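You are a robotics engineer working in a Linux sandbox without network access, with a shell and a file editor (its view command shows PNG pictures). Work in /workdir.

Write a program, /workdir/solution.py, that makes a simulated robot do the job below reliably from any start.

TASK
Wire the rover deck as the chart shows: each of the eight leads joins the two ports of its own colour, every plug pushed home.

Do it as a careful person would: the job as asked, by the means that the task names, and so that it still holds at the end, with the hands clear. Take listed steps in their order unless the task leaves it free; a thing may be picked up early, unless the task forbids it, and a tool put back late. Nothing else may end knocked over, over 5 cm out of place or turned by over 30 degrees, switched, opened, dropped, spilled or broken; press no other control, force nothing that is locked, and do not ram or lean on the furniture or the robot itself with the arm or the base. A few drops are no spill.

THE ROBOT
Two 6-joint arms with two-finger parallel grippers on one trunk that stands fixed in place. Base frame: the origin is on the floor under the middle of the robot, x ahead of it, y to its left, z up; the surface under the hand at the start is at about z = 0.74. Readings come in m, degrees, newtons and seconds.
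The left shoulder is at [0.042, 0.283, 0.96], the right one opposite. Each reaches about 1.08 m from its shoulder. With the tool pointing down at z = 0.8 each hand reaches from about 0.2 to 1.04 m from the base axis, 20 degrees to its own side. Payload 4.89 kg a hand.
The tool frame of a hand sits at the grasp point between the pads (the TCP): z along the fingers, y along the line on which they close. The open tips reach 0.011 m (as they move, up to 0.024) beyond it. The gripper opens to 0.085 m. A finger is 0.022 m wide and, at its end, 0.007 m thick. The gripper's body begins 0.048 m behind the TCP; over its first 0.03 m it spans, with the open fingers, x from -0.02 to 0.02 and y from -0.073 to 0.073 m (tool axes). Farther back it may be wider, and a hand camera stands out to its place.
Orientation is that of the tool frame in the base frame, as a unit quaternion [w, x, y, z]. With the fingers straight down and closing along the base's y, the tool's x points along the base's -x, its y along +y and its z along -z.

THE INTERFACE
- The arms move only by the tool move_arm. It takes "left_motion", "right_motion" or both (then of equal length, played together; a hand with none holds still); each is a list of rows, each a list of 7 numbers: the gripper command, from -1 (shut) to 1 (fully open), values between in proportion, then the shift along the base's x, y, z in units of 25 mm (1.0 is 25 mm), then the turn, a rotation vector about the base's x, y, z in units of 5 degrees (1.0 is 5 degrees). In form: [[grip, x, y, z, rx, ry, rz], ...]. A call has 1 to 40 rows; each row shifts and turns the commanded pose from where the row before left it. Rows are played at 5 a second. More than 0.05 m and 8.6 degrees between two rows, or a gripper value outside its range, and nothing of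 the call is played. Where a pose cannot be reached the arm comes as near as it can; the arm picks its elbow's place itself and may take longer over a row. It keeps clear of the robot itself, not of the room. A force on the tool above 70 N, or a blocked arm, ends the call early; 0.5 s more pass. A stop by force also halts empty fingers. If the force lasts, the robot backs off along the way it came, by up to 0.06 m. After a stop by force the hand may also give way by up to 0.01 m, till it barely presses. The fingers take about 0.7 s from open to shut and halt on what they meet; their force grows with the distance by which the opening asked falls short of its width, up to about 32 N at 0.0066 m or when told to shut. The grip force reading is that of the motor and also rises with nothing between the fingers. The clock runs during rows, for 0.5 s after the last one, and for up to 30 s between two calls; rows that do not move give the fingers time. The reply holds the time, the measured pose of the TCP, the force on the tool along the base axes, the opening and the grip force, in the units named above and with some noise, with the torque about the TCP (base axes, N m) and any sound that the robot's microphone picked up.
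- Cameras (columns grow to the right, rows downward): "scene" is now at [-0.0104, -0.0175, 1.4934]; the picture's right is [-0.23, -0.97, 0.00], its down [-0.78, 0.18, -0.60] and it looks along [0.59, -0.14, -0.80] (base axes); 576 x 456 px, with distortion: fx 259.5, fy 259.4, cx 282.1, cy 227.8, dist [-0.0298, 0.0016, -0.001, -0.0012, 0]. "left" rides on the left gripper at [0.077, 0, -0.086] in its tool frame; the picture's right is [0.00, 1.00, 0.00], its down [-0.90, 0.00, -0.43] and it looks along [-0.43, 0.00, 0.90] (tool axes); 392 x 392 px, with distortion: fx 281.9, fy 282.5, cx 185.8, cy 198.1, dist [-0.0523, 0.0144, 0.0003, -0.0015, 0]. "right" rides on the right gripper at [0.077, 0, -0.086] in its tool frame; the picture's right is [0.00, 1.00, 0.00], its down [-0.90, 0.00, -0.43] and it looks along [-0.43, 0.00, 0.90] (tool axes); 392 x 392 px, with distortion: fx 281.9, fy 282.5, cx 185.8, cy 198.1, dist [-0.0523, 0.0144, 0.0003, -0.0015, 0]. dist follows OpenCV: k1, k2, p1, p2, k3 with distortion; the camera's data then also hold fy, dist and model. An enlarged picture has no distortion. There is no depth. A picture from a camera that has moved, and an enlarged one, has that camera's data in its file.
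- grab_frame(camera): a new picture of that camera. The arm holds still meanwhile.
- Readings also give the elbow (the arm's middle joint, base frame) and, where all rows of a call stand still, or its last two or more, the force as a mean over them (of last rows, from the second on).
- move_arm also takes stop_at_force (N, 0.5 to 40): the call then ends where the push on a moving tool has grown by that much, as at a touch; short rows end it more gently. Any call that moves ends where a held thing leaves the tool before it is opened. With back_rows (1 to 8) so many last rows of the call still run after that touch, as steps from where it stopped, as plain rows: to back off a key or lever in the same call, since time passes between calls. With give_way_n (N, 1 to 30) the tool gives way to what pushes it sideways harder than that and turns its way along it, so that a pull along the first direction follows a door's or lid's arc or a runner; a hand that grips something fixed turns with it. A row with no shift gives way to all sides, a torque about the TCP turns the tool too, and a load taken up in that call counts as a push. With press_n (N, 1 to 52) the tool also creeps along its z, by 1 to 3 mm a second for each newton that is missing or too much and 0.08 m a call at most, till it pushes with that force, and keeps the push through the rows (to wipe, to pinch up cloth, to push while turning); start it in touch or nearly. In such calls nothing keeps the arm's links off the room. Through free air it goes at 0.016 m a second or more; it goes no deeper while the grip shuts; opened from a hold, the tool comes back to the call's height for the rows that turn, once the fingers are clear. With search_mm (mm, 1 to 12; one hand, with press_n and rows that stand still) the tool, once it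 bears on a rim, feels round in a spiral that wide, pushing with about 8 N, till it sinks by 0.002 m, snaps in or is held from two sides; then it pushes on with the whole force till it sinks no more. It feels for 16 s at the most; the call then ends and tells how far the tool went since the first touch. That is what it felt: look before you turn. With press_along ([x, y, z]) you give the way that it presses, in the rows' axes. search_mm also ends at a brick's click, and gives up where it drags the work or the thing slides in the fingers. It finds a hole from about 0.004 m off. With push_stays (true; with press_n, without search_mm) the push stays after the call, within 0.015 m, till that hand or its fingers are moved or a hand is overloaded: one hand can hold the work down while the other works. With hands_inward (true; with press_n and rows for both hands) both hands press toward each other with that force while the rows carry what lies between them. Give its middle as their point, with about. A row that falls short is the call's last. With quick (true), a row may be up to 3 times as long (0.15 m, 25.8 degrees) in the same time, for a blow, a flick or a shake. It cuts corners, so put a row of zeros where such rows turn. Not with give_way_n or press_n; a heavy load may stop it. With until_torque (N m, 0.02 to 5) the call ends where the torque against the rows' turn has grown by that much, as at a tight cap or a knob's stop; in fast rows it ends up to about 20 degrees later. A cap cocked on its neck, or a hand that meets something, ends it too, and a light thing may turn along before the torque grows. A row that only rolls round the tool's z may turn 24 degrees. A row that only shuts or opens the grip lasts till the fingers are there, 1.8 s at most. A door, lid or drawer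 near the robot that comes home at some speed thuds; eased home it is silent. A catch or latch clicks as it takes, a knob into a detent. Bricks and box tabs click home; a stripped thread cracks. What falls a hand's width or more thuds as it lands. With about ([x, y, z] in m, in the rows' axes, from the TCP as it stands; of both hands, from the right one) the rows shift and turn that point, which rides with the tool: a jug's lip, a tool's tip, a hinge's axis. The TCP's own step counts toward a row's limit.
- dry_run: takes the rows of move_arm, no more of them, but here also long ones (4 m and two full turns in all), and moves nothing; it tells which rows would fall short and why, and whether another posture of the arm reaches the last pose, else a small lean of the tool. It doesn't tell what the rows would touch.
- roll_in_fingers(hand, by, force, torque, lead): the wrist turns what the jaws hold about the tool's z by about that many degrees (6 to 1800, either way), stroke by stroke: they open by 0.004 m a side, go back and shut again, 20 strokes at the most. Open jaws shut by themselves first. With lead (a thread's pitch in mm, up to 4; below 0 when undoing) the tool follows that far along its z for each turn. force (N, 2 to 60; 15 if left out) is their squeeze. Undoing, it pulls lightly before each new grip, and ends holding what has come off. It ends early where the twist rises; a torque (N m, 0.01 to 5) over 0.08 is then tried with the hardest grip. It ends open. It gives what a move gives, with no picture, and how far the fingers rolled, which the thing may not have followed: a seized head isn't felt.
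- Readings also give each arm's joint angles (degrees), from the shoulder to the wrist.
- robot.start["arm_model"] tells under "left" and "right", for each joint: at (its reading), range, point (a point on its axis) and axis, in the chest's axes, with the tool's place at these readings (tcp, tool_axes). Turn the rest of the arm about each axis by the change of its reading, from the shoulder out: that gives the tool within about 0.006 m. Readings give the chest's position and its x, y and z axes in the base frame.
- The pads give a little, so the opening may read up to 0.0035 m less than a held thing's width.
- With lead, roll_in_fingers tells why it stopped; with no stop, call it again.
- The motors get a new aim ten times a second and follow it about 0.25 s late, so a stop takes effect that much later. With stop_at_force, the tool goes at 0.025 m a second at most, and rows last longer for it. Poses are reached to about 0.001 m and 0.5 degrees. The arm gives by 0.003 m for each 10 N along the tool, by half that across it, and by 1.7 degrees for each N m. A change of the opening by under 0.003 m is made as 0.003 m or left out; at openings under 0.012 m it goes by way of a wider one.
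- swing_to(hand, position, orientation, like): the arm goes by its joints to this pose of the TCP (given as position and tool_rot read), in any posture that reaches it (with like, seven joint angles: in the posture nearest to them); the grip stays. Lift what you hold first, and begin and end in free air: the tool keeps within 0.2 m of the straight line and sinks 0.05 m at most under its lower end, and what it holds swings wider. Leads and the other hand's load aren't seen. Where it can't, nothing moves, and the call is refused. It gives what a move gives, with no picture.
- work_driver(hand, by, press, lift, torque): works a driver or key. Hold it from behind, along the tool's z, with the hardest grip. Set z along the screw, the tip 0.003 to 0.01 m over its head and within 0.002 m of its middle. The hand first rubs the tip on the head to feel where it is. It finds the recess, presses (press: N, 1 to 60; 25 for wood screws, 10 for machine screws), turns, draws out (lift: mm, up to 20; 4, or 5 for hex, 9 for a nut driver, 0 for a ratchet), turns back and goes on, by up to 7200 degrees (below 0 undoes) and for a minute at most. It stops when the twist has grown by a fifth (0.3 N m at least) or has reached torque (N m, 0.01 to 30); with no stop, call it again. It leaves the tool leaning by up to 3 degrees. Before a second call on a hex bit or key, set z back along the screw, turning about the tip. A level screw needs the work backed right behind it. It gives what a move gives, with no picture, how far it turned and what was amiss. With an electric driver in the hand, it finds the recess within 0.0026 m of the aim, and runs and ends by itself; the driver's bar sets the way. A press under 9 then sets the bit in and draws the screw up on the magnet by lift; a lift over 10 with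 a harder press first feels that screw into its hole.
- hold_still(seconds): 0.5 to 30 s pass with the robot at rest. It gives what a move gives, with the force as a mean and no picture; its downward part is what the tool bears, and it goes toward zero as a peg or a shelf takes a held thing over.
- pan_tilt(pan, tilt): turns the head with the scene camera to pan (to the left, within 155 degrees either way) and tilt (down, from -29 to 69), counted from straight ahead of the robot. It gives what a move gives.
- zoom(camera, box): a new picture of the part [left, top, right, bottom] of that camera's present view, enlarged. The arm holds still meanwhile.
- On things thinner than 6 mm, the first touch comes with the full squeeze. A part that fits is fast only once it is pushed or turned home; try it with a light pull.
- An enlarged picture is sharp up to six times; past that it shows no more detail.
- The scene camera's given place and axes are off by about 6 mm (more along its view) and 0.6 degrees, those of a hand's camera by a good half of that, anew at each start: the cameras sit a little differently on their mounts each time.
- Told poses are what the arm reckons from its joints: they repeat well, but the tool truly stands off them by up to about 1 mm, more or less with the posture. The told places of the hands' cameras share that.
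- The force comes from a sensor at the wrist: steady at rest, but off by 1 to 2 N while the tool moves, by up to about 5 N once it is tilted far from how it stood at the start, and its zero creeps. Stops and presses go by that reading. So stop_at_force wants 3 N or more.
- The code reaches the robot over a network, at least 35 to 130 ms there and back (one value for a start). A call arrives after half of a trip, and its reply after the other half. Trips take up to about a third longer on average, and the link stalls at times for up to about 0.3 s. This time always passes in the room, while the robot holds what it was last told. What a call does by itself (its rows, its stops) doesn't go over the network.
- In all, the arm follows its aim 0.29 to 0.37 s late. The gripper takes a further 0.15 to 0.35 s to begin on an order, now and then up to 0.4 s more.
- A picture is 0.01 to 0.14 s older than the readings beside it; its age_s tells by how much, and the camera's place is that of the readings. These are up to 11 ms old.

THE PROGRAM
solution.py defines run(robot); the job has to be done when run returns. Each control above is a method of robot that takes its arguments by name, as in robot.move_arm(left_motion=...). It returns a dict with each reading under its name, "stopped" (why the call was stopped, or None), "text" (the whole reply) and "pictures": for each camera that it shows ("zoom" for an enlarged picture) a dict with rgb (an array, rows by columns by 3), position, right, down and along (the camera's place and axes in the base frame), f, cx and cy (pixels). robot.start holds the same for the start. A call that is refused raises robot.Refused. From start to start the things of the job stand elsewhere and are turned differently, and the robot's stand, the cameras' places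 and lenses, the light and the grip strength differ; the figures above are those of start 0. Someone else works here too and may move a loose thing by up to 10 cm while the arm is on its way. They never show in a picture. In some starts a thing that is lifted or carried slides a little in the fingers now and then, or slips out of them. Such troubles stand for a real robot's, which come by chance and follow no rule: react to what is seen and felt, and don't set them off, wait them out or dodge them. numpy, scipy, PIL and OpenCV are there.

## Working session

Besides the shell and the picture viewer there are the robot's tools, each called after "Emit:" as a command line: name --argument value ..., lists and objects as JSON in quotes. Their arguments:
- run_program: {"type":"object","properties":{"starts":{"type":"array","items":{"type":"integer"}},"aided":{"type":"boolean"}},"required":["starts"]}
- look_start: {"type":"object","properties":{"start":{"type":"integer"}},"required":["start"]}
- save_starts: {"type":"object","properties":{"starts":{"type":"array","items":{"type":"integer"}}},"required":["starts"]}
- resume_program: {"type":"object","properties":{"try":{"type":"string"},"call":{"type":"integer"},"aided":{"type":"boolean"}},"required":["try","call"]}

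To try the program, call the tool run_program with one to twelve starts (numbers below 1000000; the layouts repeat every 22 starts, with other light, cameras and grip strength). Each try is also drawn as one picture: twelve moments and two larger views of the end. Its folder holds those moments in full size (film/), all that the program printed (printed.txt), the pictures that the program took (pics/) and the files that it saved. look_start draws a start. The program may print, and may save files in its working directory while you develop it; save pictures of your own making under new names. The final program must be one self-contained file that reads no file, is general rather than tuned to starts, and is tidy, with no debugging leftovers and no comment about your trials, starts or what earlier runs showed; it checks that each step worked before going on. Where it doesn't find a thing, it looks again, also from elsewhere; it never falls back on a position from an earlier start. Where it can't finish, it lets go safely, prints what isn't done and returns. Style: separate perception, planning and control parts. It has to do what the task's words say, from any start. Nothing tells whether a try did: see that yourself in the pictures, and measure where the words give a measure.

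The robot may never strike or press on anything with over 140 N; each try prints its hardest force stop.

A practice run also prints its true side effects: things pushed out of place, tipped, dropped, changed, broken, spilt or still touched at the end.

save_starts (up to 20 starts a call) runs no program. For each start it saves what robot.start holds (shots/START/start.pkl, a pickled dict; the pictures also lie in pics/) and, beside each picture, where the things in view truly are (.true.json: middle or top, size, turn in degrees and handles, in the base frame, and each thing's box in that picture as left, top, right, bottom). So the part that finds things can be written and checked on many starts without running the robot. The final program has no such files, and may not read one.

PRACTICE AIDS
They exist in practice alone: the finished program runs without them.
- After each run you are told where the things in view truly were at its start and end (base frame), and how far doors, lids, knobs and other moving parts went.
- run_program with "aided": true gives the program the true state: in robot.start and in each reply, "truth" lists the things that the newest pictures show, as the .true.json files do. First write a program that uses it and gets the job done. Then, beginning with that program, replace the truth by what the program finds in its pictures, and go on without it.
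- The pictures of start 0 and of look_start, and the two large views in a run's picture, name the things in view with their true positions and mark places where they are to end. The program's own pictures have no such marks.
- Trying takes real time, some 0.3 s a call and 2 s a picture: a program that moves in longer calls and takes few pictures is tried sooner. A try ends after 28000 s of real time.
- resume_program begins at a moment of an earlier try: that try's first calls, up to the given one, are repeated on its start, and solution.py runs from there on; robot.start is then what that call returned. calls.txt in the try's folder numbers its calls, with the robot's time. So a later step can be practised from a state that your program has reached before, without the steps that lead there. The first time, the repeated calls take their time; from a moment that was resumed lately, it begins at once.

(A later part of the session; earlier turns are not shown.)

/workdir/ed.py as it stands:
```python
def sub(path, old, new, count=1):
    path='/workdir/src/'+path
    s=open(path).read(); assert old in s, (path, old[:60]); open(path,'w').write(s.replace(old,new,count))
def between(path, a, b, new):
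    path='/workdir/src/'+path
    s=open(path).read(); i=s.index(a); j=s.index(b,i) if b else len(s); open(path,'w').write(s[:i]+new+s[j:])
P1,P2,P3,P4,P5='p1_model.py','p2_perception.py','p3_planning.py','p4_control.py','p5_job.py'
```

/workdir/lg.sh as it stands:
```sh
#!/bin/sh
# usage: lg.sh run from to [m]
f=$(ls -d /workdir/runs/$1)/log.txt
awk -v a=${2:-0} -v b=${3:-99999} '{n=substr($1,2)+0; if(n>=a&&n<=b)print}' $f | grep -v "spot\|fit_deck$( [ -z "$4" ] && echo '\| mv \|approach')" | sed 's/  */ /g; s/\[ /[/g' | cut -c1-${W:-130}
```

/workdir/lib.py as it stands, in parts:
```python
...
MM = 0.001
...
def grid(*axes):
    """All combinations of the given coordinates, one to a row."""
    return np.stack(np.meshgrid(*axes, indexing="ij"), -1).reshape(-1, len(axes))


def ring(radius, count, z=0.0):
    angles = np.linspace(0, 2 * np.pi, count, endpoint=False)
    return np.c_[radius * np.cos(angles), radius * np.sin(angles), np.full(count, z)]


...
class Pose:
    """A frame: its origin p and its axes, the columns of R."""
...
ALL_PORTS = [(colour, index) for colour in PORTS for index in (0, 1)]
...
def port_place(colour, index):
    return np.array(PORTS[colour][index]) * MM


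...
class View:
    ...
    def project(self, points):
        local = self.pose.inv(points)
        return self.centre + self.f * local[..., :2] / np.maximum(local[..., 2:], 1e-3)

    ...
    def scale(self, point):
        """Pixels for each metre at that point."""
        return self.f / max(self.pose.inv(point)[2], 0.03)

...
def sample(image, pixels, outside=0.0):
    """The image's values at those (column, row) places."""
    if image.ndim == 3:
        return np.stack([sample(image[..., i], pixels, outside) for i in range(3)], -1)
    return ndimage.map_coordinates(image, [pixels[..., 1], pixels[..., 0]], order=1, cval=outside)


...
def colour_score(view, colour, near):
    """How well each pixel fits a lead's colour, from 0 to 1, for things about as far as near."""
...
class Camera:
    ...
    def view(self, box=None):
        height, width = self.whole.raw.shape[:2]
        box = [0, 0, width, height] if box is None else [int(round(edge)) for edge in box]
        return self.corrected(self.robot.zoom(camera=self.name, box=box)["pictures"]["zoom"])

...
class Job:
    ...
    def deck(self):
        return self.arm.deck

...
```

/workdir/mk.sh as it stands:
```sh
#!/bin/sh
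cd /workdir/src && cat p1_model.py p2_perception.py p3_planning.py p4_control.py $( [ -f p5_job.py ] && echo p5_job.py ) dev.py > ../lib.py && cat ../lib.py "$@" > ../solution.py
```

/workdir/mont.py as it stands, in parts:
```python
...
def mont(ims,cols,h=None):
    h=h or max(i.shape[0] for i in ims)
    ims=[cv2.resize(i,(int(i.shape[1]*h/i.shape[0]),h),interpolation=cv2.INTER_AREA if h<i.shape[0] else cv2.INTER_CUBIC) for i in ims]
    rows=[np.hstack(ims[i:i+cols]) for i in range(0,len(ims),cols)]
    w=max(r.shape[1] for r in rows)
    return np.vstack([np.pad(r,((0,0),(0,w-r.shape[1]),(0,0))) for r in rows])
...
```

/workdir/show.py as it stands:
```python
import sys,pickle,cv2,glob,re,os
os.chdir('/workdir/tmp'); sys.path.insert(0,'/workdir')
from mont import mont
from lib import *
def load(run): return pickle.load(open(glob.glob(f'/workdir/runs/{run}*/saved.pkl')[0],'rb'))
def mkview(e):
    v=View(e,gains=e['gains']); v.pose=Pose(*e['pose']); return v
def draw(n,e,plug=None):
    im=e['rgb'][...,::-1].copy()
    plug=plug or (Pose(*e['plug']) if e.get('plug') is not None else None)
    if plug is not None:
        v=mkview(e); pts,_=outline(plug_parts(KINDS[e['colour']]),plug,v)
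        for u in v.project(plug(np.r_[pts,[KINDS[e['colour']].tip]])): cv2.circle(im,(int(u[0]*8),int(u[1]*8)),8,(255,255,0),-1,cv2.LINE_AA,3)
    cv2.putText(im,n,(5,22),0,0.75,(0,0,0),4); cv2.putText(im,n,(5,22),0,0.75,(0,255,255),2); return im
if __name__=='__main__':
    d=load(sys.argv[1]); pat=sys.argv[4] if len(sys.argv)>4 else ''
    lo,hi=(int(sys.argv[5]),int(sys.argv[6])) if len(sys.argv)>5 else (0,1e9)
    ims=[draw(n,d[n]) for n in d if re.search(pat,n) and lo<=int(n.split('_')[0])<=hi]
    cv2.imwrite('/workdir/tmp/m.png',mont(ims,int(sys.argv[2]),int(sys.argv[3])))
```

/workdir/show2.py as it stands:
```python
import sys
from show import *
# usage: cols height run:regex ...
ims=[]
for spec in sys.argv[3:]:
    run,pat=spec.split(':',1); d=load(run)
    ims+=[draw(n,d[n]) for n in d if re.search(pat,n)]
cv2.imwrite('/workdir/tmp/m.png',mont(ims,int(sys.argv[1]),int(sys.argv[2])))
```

View /workdir/tmp/m.png

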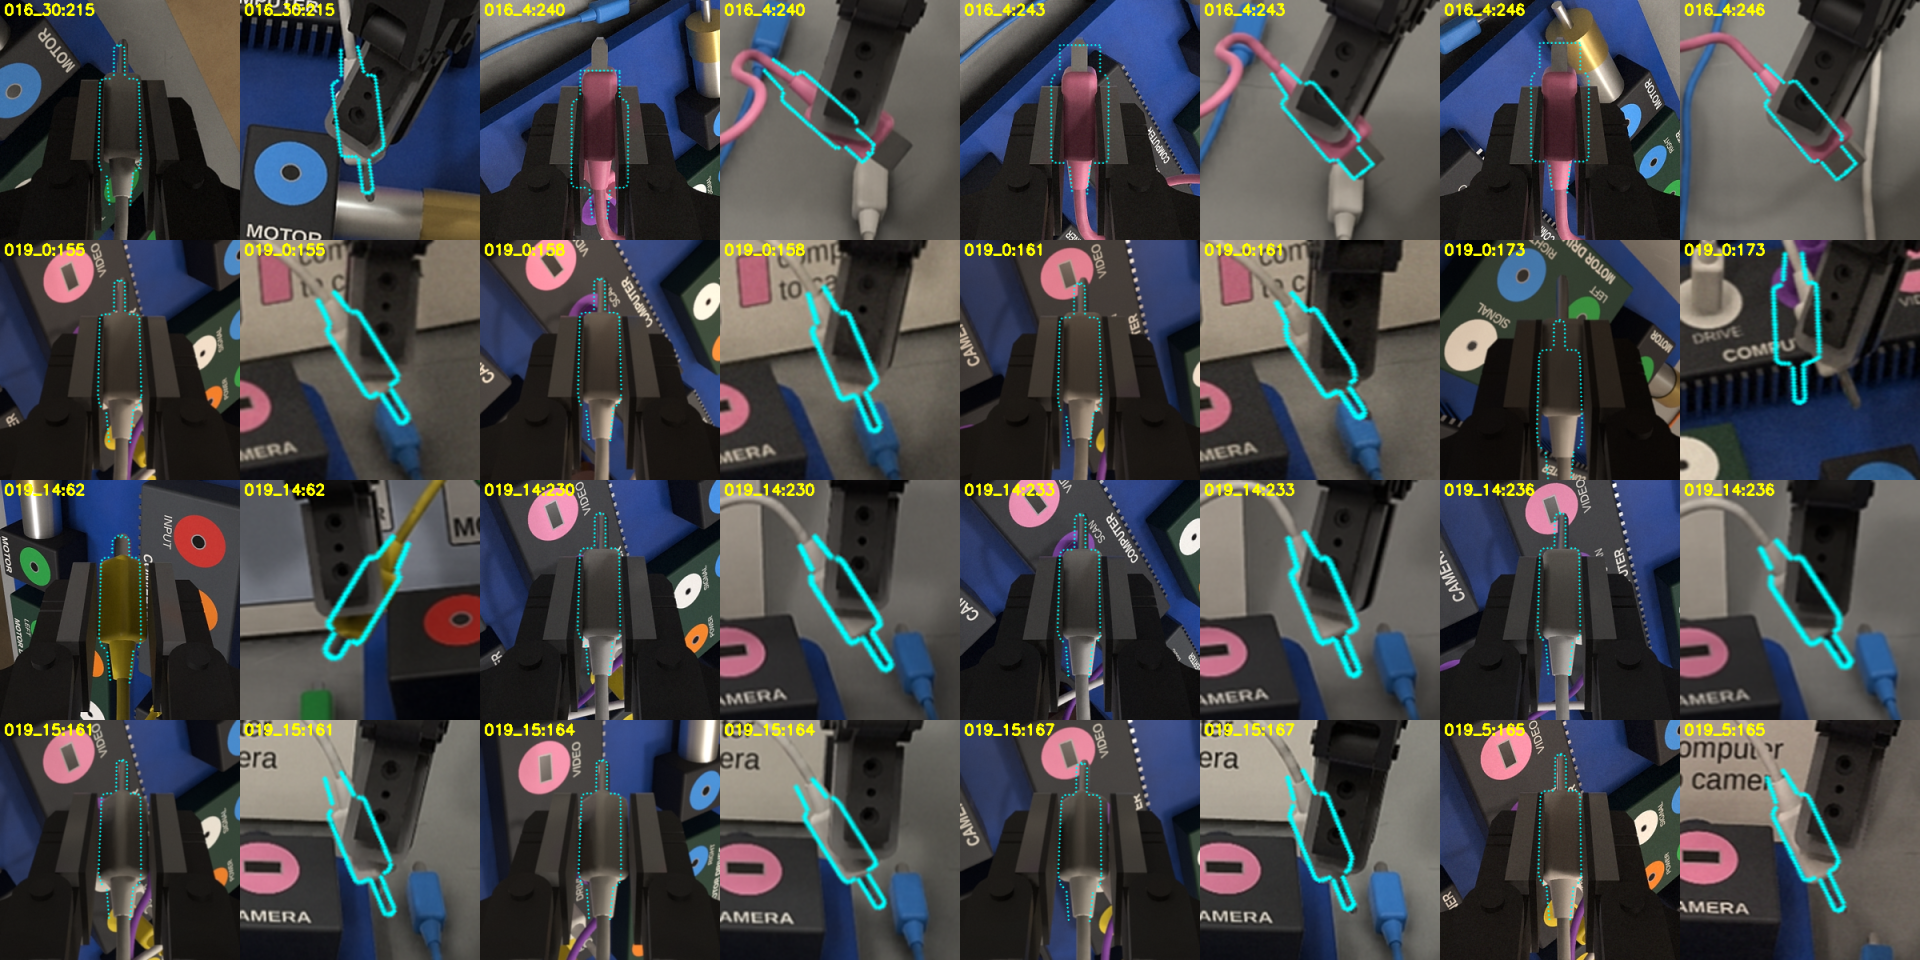

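```bash
cd /workdir && W=120 ./lg.sh 019_start9 80 110; W=120 ./lg.sh 019_start9 345 460; W=120 ./lg.sh 019_start14 80 170; python3 show2.py 6 300 '019_start9:^(09[0-9]|10[0-9])_(wide0|close0)' '019_start9:^(3[5-9].|4[0-5].)_(wide0)' '019_start14:^(09[5-9]|10.|11[01])_(m|stuck)' '019_start14:^148_close0'
```

```text
[84] located purple [287.9 -313.7 3.6] yaw -5 pitch -1 roll 2 0.849
[84] grasp inf None cable 9
[91] measured c(-6.0,26.9) a45 r0 -> c(-5.0,26.4) a45 r0 [0.43 0.51]
[91] insertion 4.051 cable 270 lean 180
[95] gap 26 [0.26 -0.16 0.41] 1 snap
[97] ==== PLUG purple [1] 198.0
[107] located purple [150.4 -197.2 10.9] yaw -163 pitch 27 roll -2 0.871
[107] grasp inf None cable 1
[109] cover 100+ 100+ 100+ 3 12 9 60 79 0 0 0 0 3 1 0 0
[109] UNPLUG ('purple', 0)
[348] cover 100+ 100+ 100+ 100+ 100+ 68+ 60 72 0 0 0 0 0 0 0 0
[348] ==== PLUG pink [0, 1] 770.6
[358] located pink [34.2 -364.5 4.2] yaw -178 pitch -2 roll -1 0.803
[358] grasp inf None cable 9
[364] located pink [281.8 -356.1 4.3] yaw 2 pitch -1 roll 2 0.852
[364] grasp inf None cable 9
[364] pinch c(0.0,27.2) a90 r-20 24 [2.0, -0.0, -20.0] [-12.94 48.3 0. ]
[369] TROUBLE pink the fingers did not shut on what they were to take
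[372] ==== PLUG pink [0, 1] 809.7
[382] located pink [35.1 -374.3 4. ] yaw -176 pitch -2 roll -1 0.814
[382] grasp inf None cable 9
[388] located pink [281.8 -356.1 3.9] yaw 2 pitch -1 roll 1 0.857
[388] grasp inf None cable 9
[388] pinch c(-25.0,23.2) a-90 r-170 17 [2.0, 0.0, -10.0] [-67.61 18.12 0. ]
[404] located pink [-28.2 -379.9 3.7] yaw -164 pitch -2 roll 0 0.83
[404] grasp inf None cable 9
[410] located pink [213.9 -337.1 3.9] yaw 3 pitch 0 roll 1 0.847
[410] grasp inf None cable 9
[410] pinch c(0.0,20.6) a-90 r180 27 [3.0, 0.0, 0.0] [-50. 0. 0.]
[426] located pink [-72.4 -391.5 4. ] yaw -156 pitch 1 roll -1 0.804
[426] grasp inf None cable 9
[432] located pink [165.4 -335. 4.4] yaw 3 pitch 1 roll 1 0.866
[432] grasp inf None cable 9
[432] pinch c(0.0,20.6) a-90 r180 27 [3.0, 0.0, 0.0] [48.3 -12.94 0. ]
[448] located pink [-31.5 -378. 4.5] yaw -170 pitch 1 roll 1 0.841
[448] grasp inf None cable 9
[454] located pink [214. -347.6 4.4] yaw 4 pitch -0 roll -4 0.855
[454] grasp 11.373 ('c(-4.8,27.3) a50 r8', 26, [-169.0, 40.0, 10.0]) cable 9
[85] located purple [44.3 -330.8 4.1] yaw 176 pitch -1 roll 0 0.846
[85] grasp 10.743 ('c(-6.0,26.9) a45 r-8', 23, [-11.0, 44.0, -11.0]) cable 7
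[91] located purple [292.7 -342.8 3.2] yaw -3 pitch 1 roll 1 0.848
[91] grasp inf None cable 8
[98] measured c(-6.0,26.9) a45 r0 -> c(-7.0,27.4) a45 r0 [0.26 0.48]
[98] insertion 4.037 cable 270 lean -180
[102] gap 26 [-2.44 -1.08 -1.1 ] 2 
[105] gap 30 [-1.43 -0.73 -1.93] 1 
[111] measured c(-7.0,27.4) a45 r0 -> c(-10.6,24.7) a45 r0 [0.25 0.58]
[111] insertion inf cable 270 lean None
[111] TROUBLE purple the plug sits badly in the fingers
[111] put_down
[115] ==== PLUG purple [0, 1] 237.4
[125] located purple [-16.1 -292.7 20.2] yaw -179 pitch 77 roll 2 0.917
[125] grasp 1.295 ('c(-3.6,20.9) a30 r0', 29, [2.0, -17.0, 0.0]) cable 0
[132] measured c(-3.6,20.9) a30 r0 -> c(-3.8,19.5) a27 r0 [0.3 0.19]
[132] insertion 4.039 cable 270 lean -180
[136] gap 26 [0.78 -1. 0.7 ] 2 snap
[138] ==== PLUG purple [1] 291.4
[148] located purple [149.4 -203.6 12.6] yaw -164 pitch 26 roll -35 0.858
[148] grasp 71.157 ('c(-1.5,25.7) a60 r82', 19, [38.0, -5.0, 41.0]) cable 8
[148] pinch c(0.0,18.0) a64 r44 23 [16.0, 0.0, 10.0] None
[152] put_down
[166] located purple [119.9 -235.7 11.4] yaw -113 pitch 25 roll -19 0.885
[166] grasp 13.172 ('c(-8.3,25.3) a35 r8', 30, [56.0, 29.0, -12.0]) cable 9
```

View /workdir/tmp/m.png

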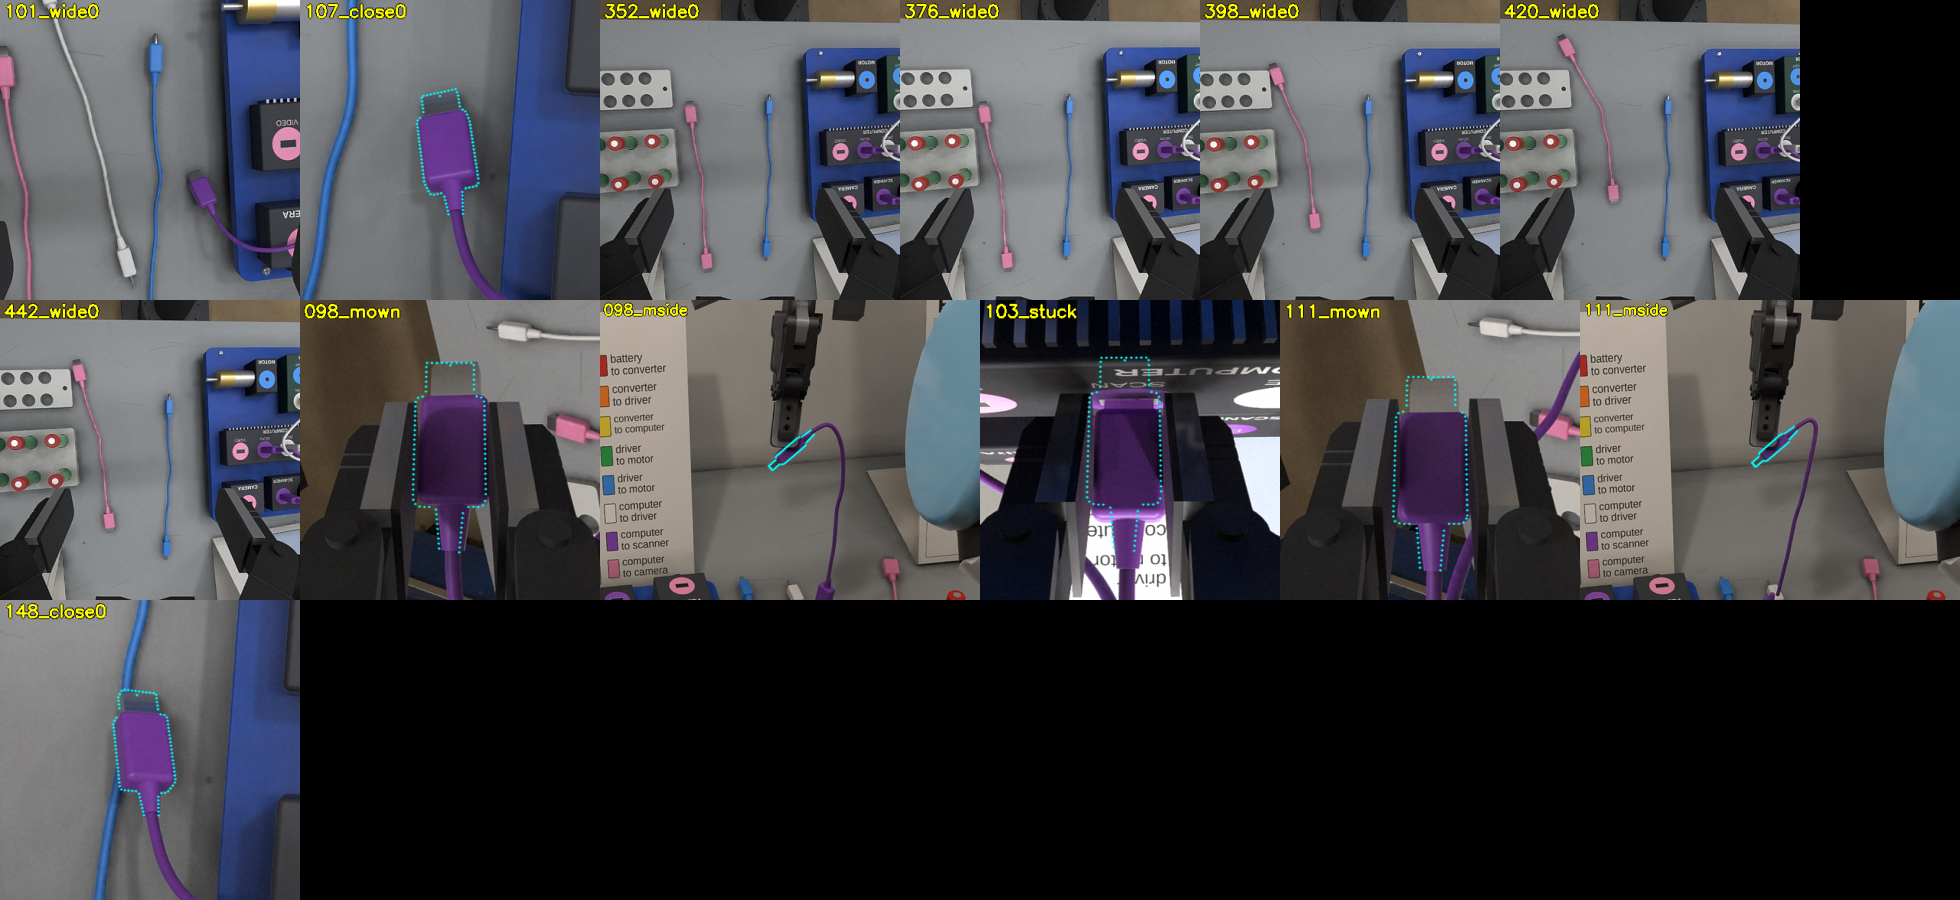

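```bash
cd /workdir && W=170 ./lg.sh 019_start8 141 147 m; grep -h "cover" runs/019_start8/log.txt | head -3; grep -h "pop\|thud" runs/019*/log.txt | grep " mv " | cut -c1-170; echo; grep -h -A3 "gap 30.*snap" runs/019*/log.txt | sed 's/  */ /g' | cut -c1-110 | head -20; grep -h "\] cover" runs/019*/log.txt | python3 -c "
import sys,numpy as np
E={};S={}
for l in sys.stdin:
    for i,t in enumerate(l.split()[2:]): (S if t[-1]=='+' else E).setdefault(i,[]).append(int(t.rstrip('+')))
print('empty max',[max(E.get(i,[-1])) for i in range(16)]); print('seated min',[min(S[i]) for i in range(16)])"
```

```text
[141] cover 100+ 3 11 2 2 1 0 0 0 0 43 0 0 0 0 0
[141] UNPLUG ('yellow', 0)
[142] mv l 294.9 22 [480. 89. 844.4] [90. -45. 1.] F [1.1 2.6 0.4] w 19.5 
[143] mv l 297.2 8 [479.3 110.3 821.7] [90. -45. -0.] F [2. 2.1 0.1] w 19.5 s 
[144] mv l 298.8 2 [479.4 110.3 821.8] [90. -45. -0.] F [2.9 2.3 0.2] w 11.9 
[145] mv l 301.3 17 [479.1 115.2 1024.2] [90. -45. -0.] F [1.5 2.5 0.6] w 0.0 ['pop, thud'] row 10 (left hand): the held thing left the tool
[145] TROUBLE yellow the lead slipped out of the fingers
[146] mv l 302.9 2 [479.1 115.6 1024.4] [90. -45. -0.] F [1.7 2. 0.3] w 7.9 
[147] mv l 305.0 7 [478.8 73.7 1129.1] [90. -22. -1.] F [0.6 0.9 -0.9] w 7.9 
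[147] ==== PLUG yellow [0, 1] 305.0
[141] cover 100+ 3 11 2 2 1 0 0 0 0 43 0 0 0 0 0
[295] cover 1 5 100+ 100+ 6 0 0 0 0 0 3 0 0 2 0 0
[363] cover 1 3 100+ 100+ 100+ 99+ 0 0 0 0 3 0 0 1 0 0
[199]    mv r 447.2 12 [ 506.9 -372.6 1004.9] [ 0. 22.  9.] F [ 0.2  0.3 -0.4] w 85.2  ['thud'] 
[145]    mv l 301.3 17 [ 479.1  115.2 1024.2] [ 90. -45.  -0.] F [1.5 2.5 0.6] w 0.0  ['pop, thud'] row 10 (left hand): the held thing left the tool
[113]    mv r 228.5 16 [ 606.6 -224.6 1025.3] [ -0. -45.   0.] F [ 3.3 -4.5  0.4] w 17.0  ['pop'] 

[173] gap 30 [-0.24 0.54 -0.35] 2 snap
[174] mv r 344.2 2 [509.3 -23.5 824.4] [-15. -49. 1.] F [ 0.6 1.2 11. ] w 12.0 
[175] mv r 346.2 2 [509.3 -23.4 824.4] [-15. -49. 1.] F [-0.4 0.5 0.1] w 20.0 
[176] mv r 348.4 7 [466.4 -13. 921.7] [-15. -24. 0.] F [-0.5 0.9 0. ] w 20.0 
--
[204] gap 30 [-0.96 -0.6 0.65] 1 snap
[205] mv r 425.3 2 [ 658.3 -123.5 823.7] [-15. -49. 1.] F [ 1.4 0. 15.5] w 12.0 
[206] mv r 427.2 2 [ 658.3 -123.6 823.7] [-15. -49. 1.] F [4.4 1.1 1.4] w 19.9 
[207] mv r 429.4 7 [ 616. -111.8 920.2] [-15. -24. -0.] F [2.2 0. 0.3] w 19.9 
--
[92] gap 30 [-0.85 -0.04 -1.65] 1 snap
[93] mv r 199.6 2 [555.5 -68.9 822. ] [ -1. -45. 0.] F [-3.5 -1.4 18.4] w 17.2 
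[94] mv r 202.0 2 [555.5 -68.9 822. ] [ -1. -45. 0.] F [-0.1 0.3 -0.3] w 26.1 
[95] mv r 204.1 7 [514.7 -69. 918.9] [ -0. -22. 1.] F [-0.1 -0.2 -0.3] w 26.1 
--
[482] gap 30 [-0.56 -0.84 0.02] 2 snap
[483] mv l 974.9 3 [455.1 100.7 826.7] [ 45. -56. -0.] F [ 1.3 -5. 5.2] w 12.1 
[484] mv l 976.4 2 [455.2 101.8 825. ] [ 45. -56. -0.] F [ 3.4 -3.1 3.8] w 19.9 
[485] mv l 978.5 7 [420.6 66.6 922.3] [ 45. -27. 0.] F [ 1.3 -1.9 0.7] w 19.9 
--
empty max [66, 5, 21, 14, 26, 28, 63, 100, 0, 0, 43, 9, 8, 16, 0, 0]
seated min [82, 100, 97, 100, 86, 52, 100, 100, 100, 100, 100, 72, 100, 100, 100, 100]
```

```bash
cd /workdir && python3 - <<'EOF'
from ed import *
between(P2,'def socket_cover','def edge_field','''def plug_presence(view, colour, port):
    """How surely a plug stands in a port, from 0 to 1: its colour over the disc and the socket."""
    score = colour_score(view, colour, port)
    columns = port + ring(1.5 * MM, 6)[:, None] + np.outer(np.arange(25, 35) * MM, Z)
    socket = port + grid(np.arange(-3, 7, 0.5), [0], [0]) * MM
    return float(0.7 * sample(score, view.project(columns)).mean(1).max()
                 + 0.3 * sample(score, view.project(socket)).min())


''')
EOF
./mk.sh; cat > t_end.py <<'EOF'
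from show import *
import lib
E=[];S=[]
for f in sorted(glob.glob(f'/workdir/runs/{sys.argv[1]}*/saved.pkl')):
    d=pickle.load(open(f,'rb'))
    for n,e in d.items():
        if 'end' not in n: continue
        v=mkview(e); deck=Pose(*e['deck'])
        for p in ALL_PORTS:
            port=deck(port_place(*p)); s=plug_presence(v,p[0],port); u=v.project(port+0.012*Z); h=int(0.035*v.scale(port))
            (S if p in e['seated'] else E).append((s,f[23:-10]+':'+n[:-4]+p[0][:2]+str(p[1]),cv2.getRectSubPix(e['rgb'][...,::-1].copy(),(2*h,2*h),tuple(map(float,u)))))
S.sort(key=lambda r:r[0]); E.sort(key=lambda r:-r[0])
print(len(S),[(round(r[0],2),r[1]) for r in S[:12]]); print(len(E),[(round(r[0],2),r[1]) for r in E[:12]])
ims=[]
for r in S[:8]+E[:8]:
    im=cv2.resize(r[2],(200,200),interpolation=cv2.INTER_CUBIC); cv2.putText(im,'%s %.2f'%(r[1],r[0]),(3,15),0,0.5,(0,255,255),1); ims.append(im)
cv2.imwrite('/workdir/tmp/m.png',mont(ims,8,200))
EOF
python3 t_end.py 019
```

```text
878 [(0.66, '11:500pu0'), (0.66, '11:206pu0'), (0.66, '11:501pu0'), (0.67, '11:329pu0'), (0.67, '11:275pu0'), (0.68, '11:382pu0'), (0.68, '11:429pu0'), (0.7, '0:590or1'), (0.7, '0:591or1'), (0.7, '10:390ye0'), (0.7, '10:443ye0'), (0.7, '10:514ye0')]
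610 [(0.3, '9:062bl0'), (0.29, '9:497bl0'), (0.29, '15:227bl0'), (0.29, '9:348bl0'), (0.29, '15:174bl0'), (0.28, '9:109bl0'), (0.28, '15:062bl0'), (0.28, '15:115bl0'), (0.28, '9:148bl0'), (0.28, '9:124bl0'), (0.27, '14:069bl0'), (0.26, '5:211bl0')]
```

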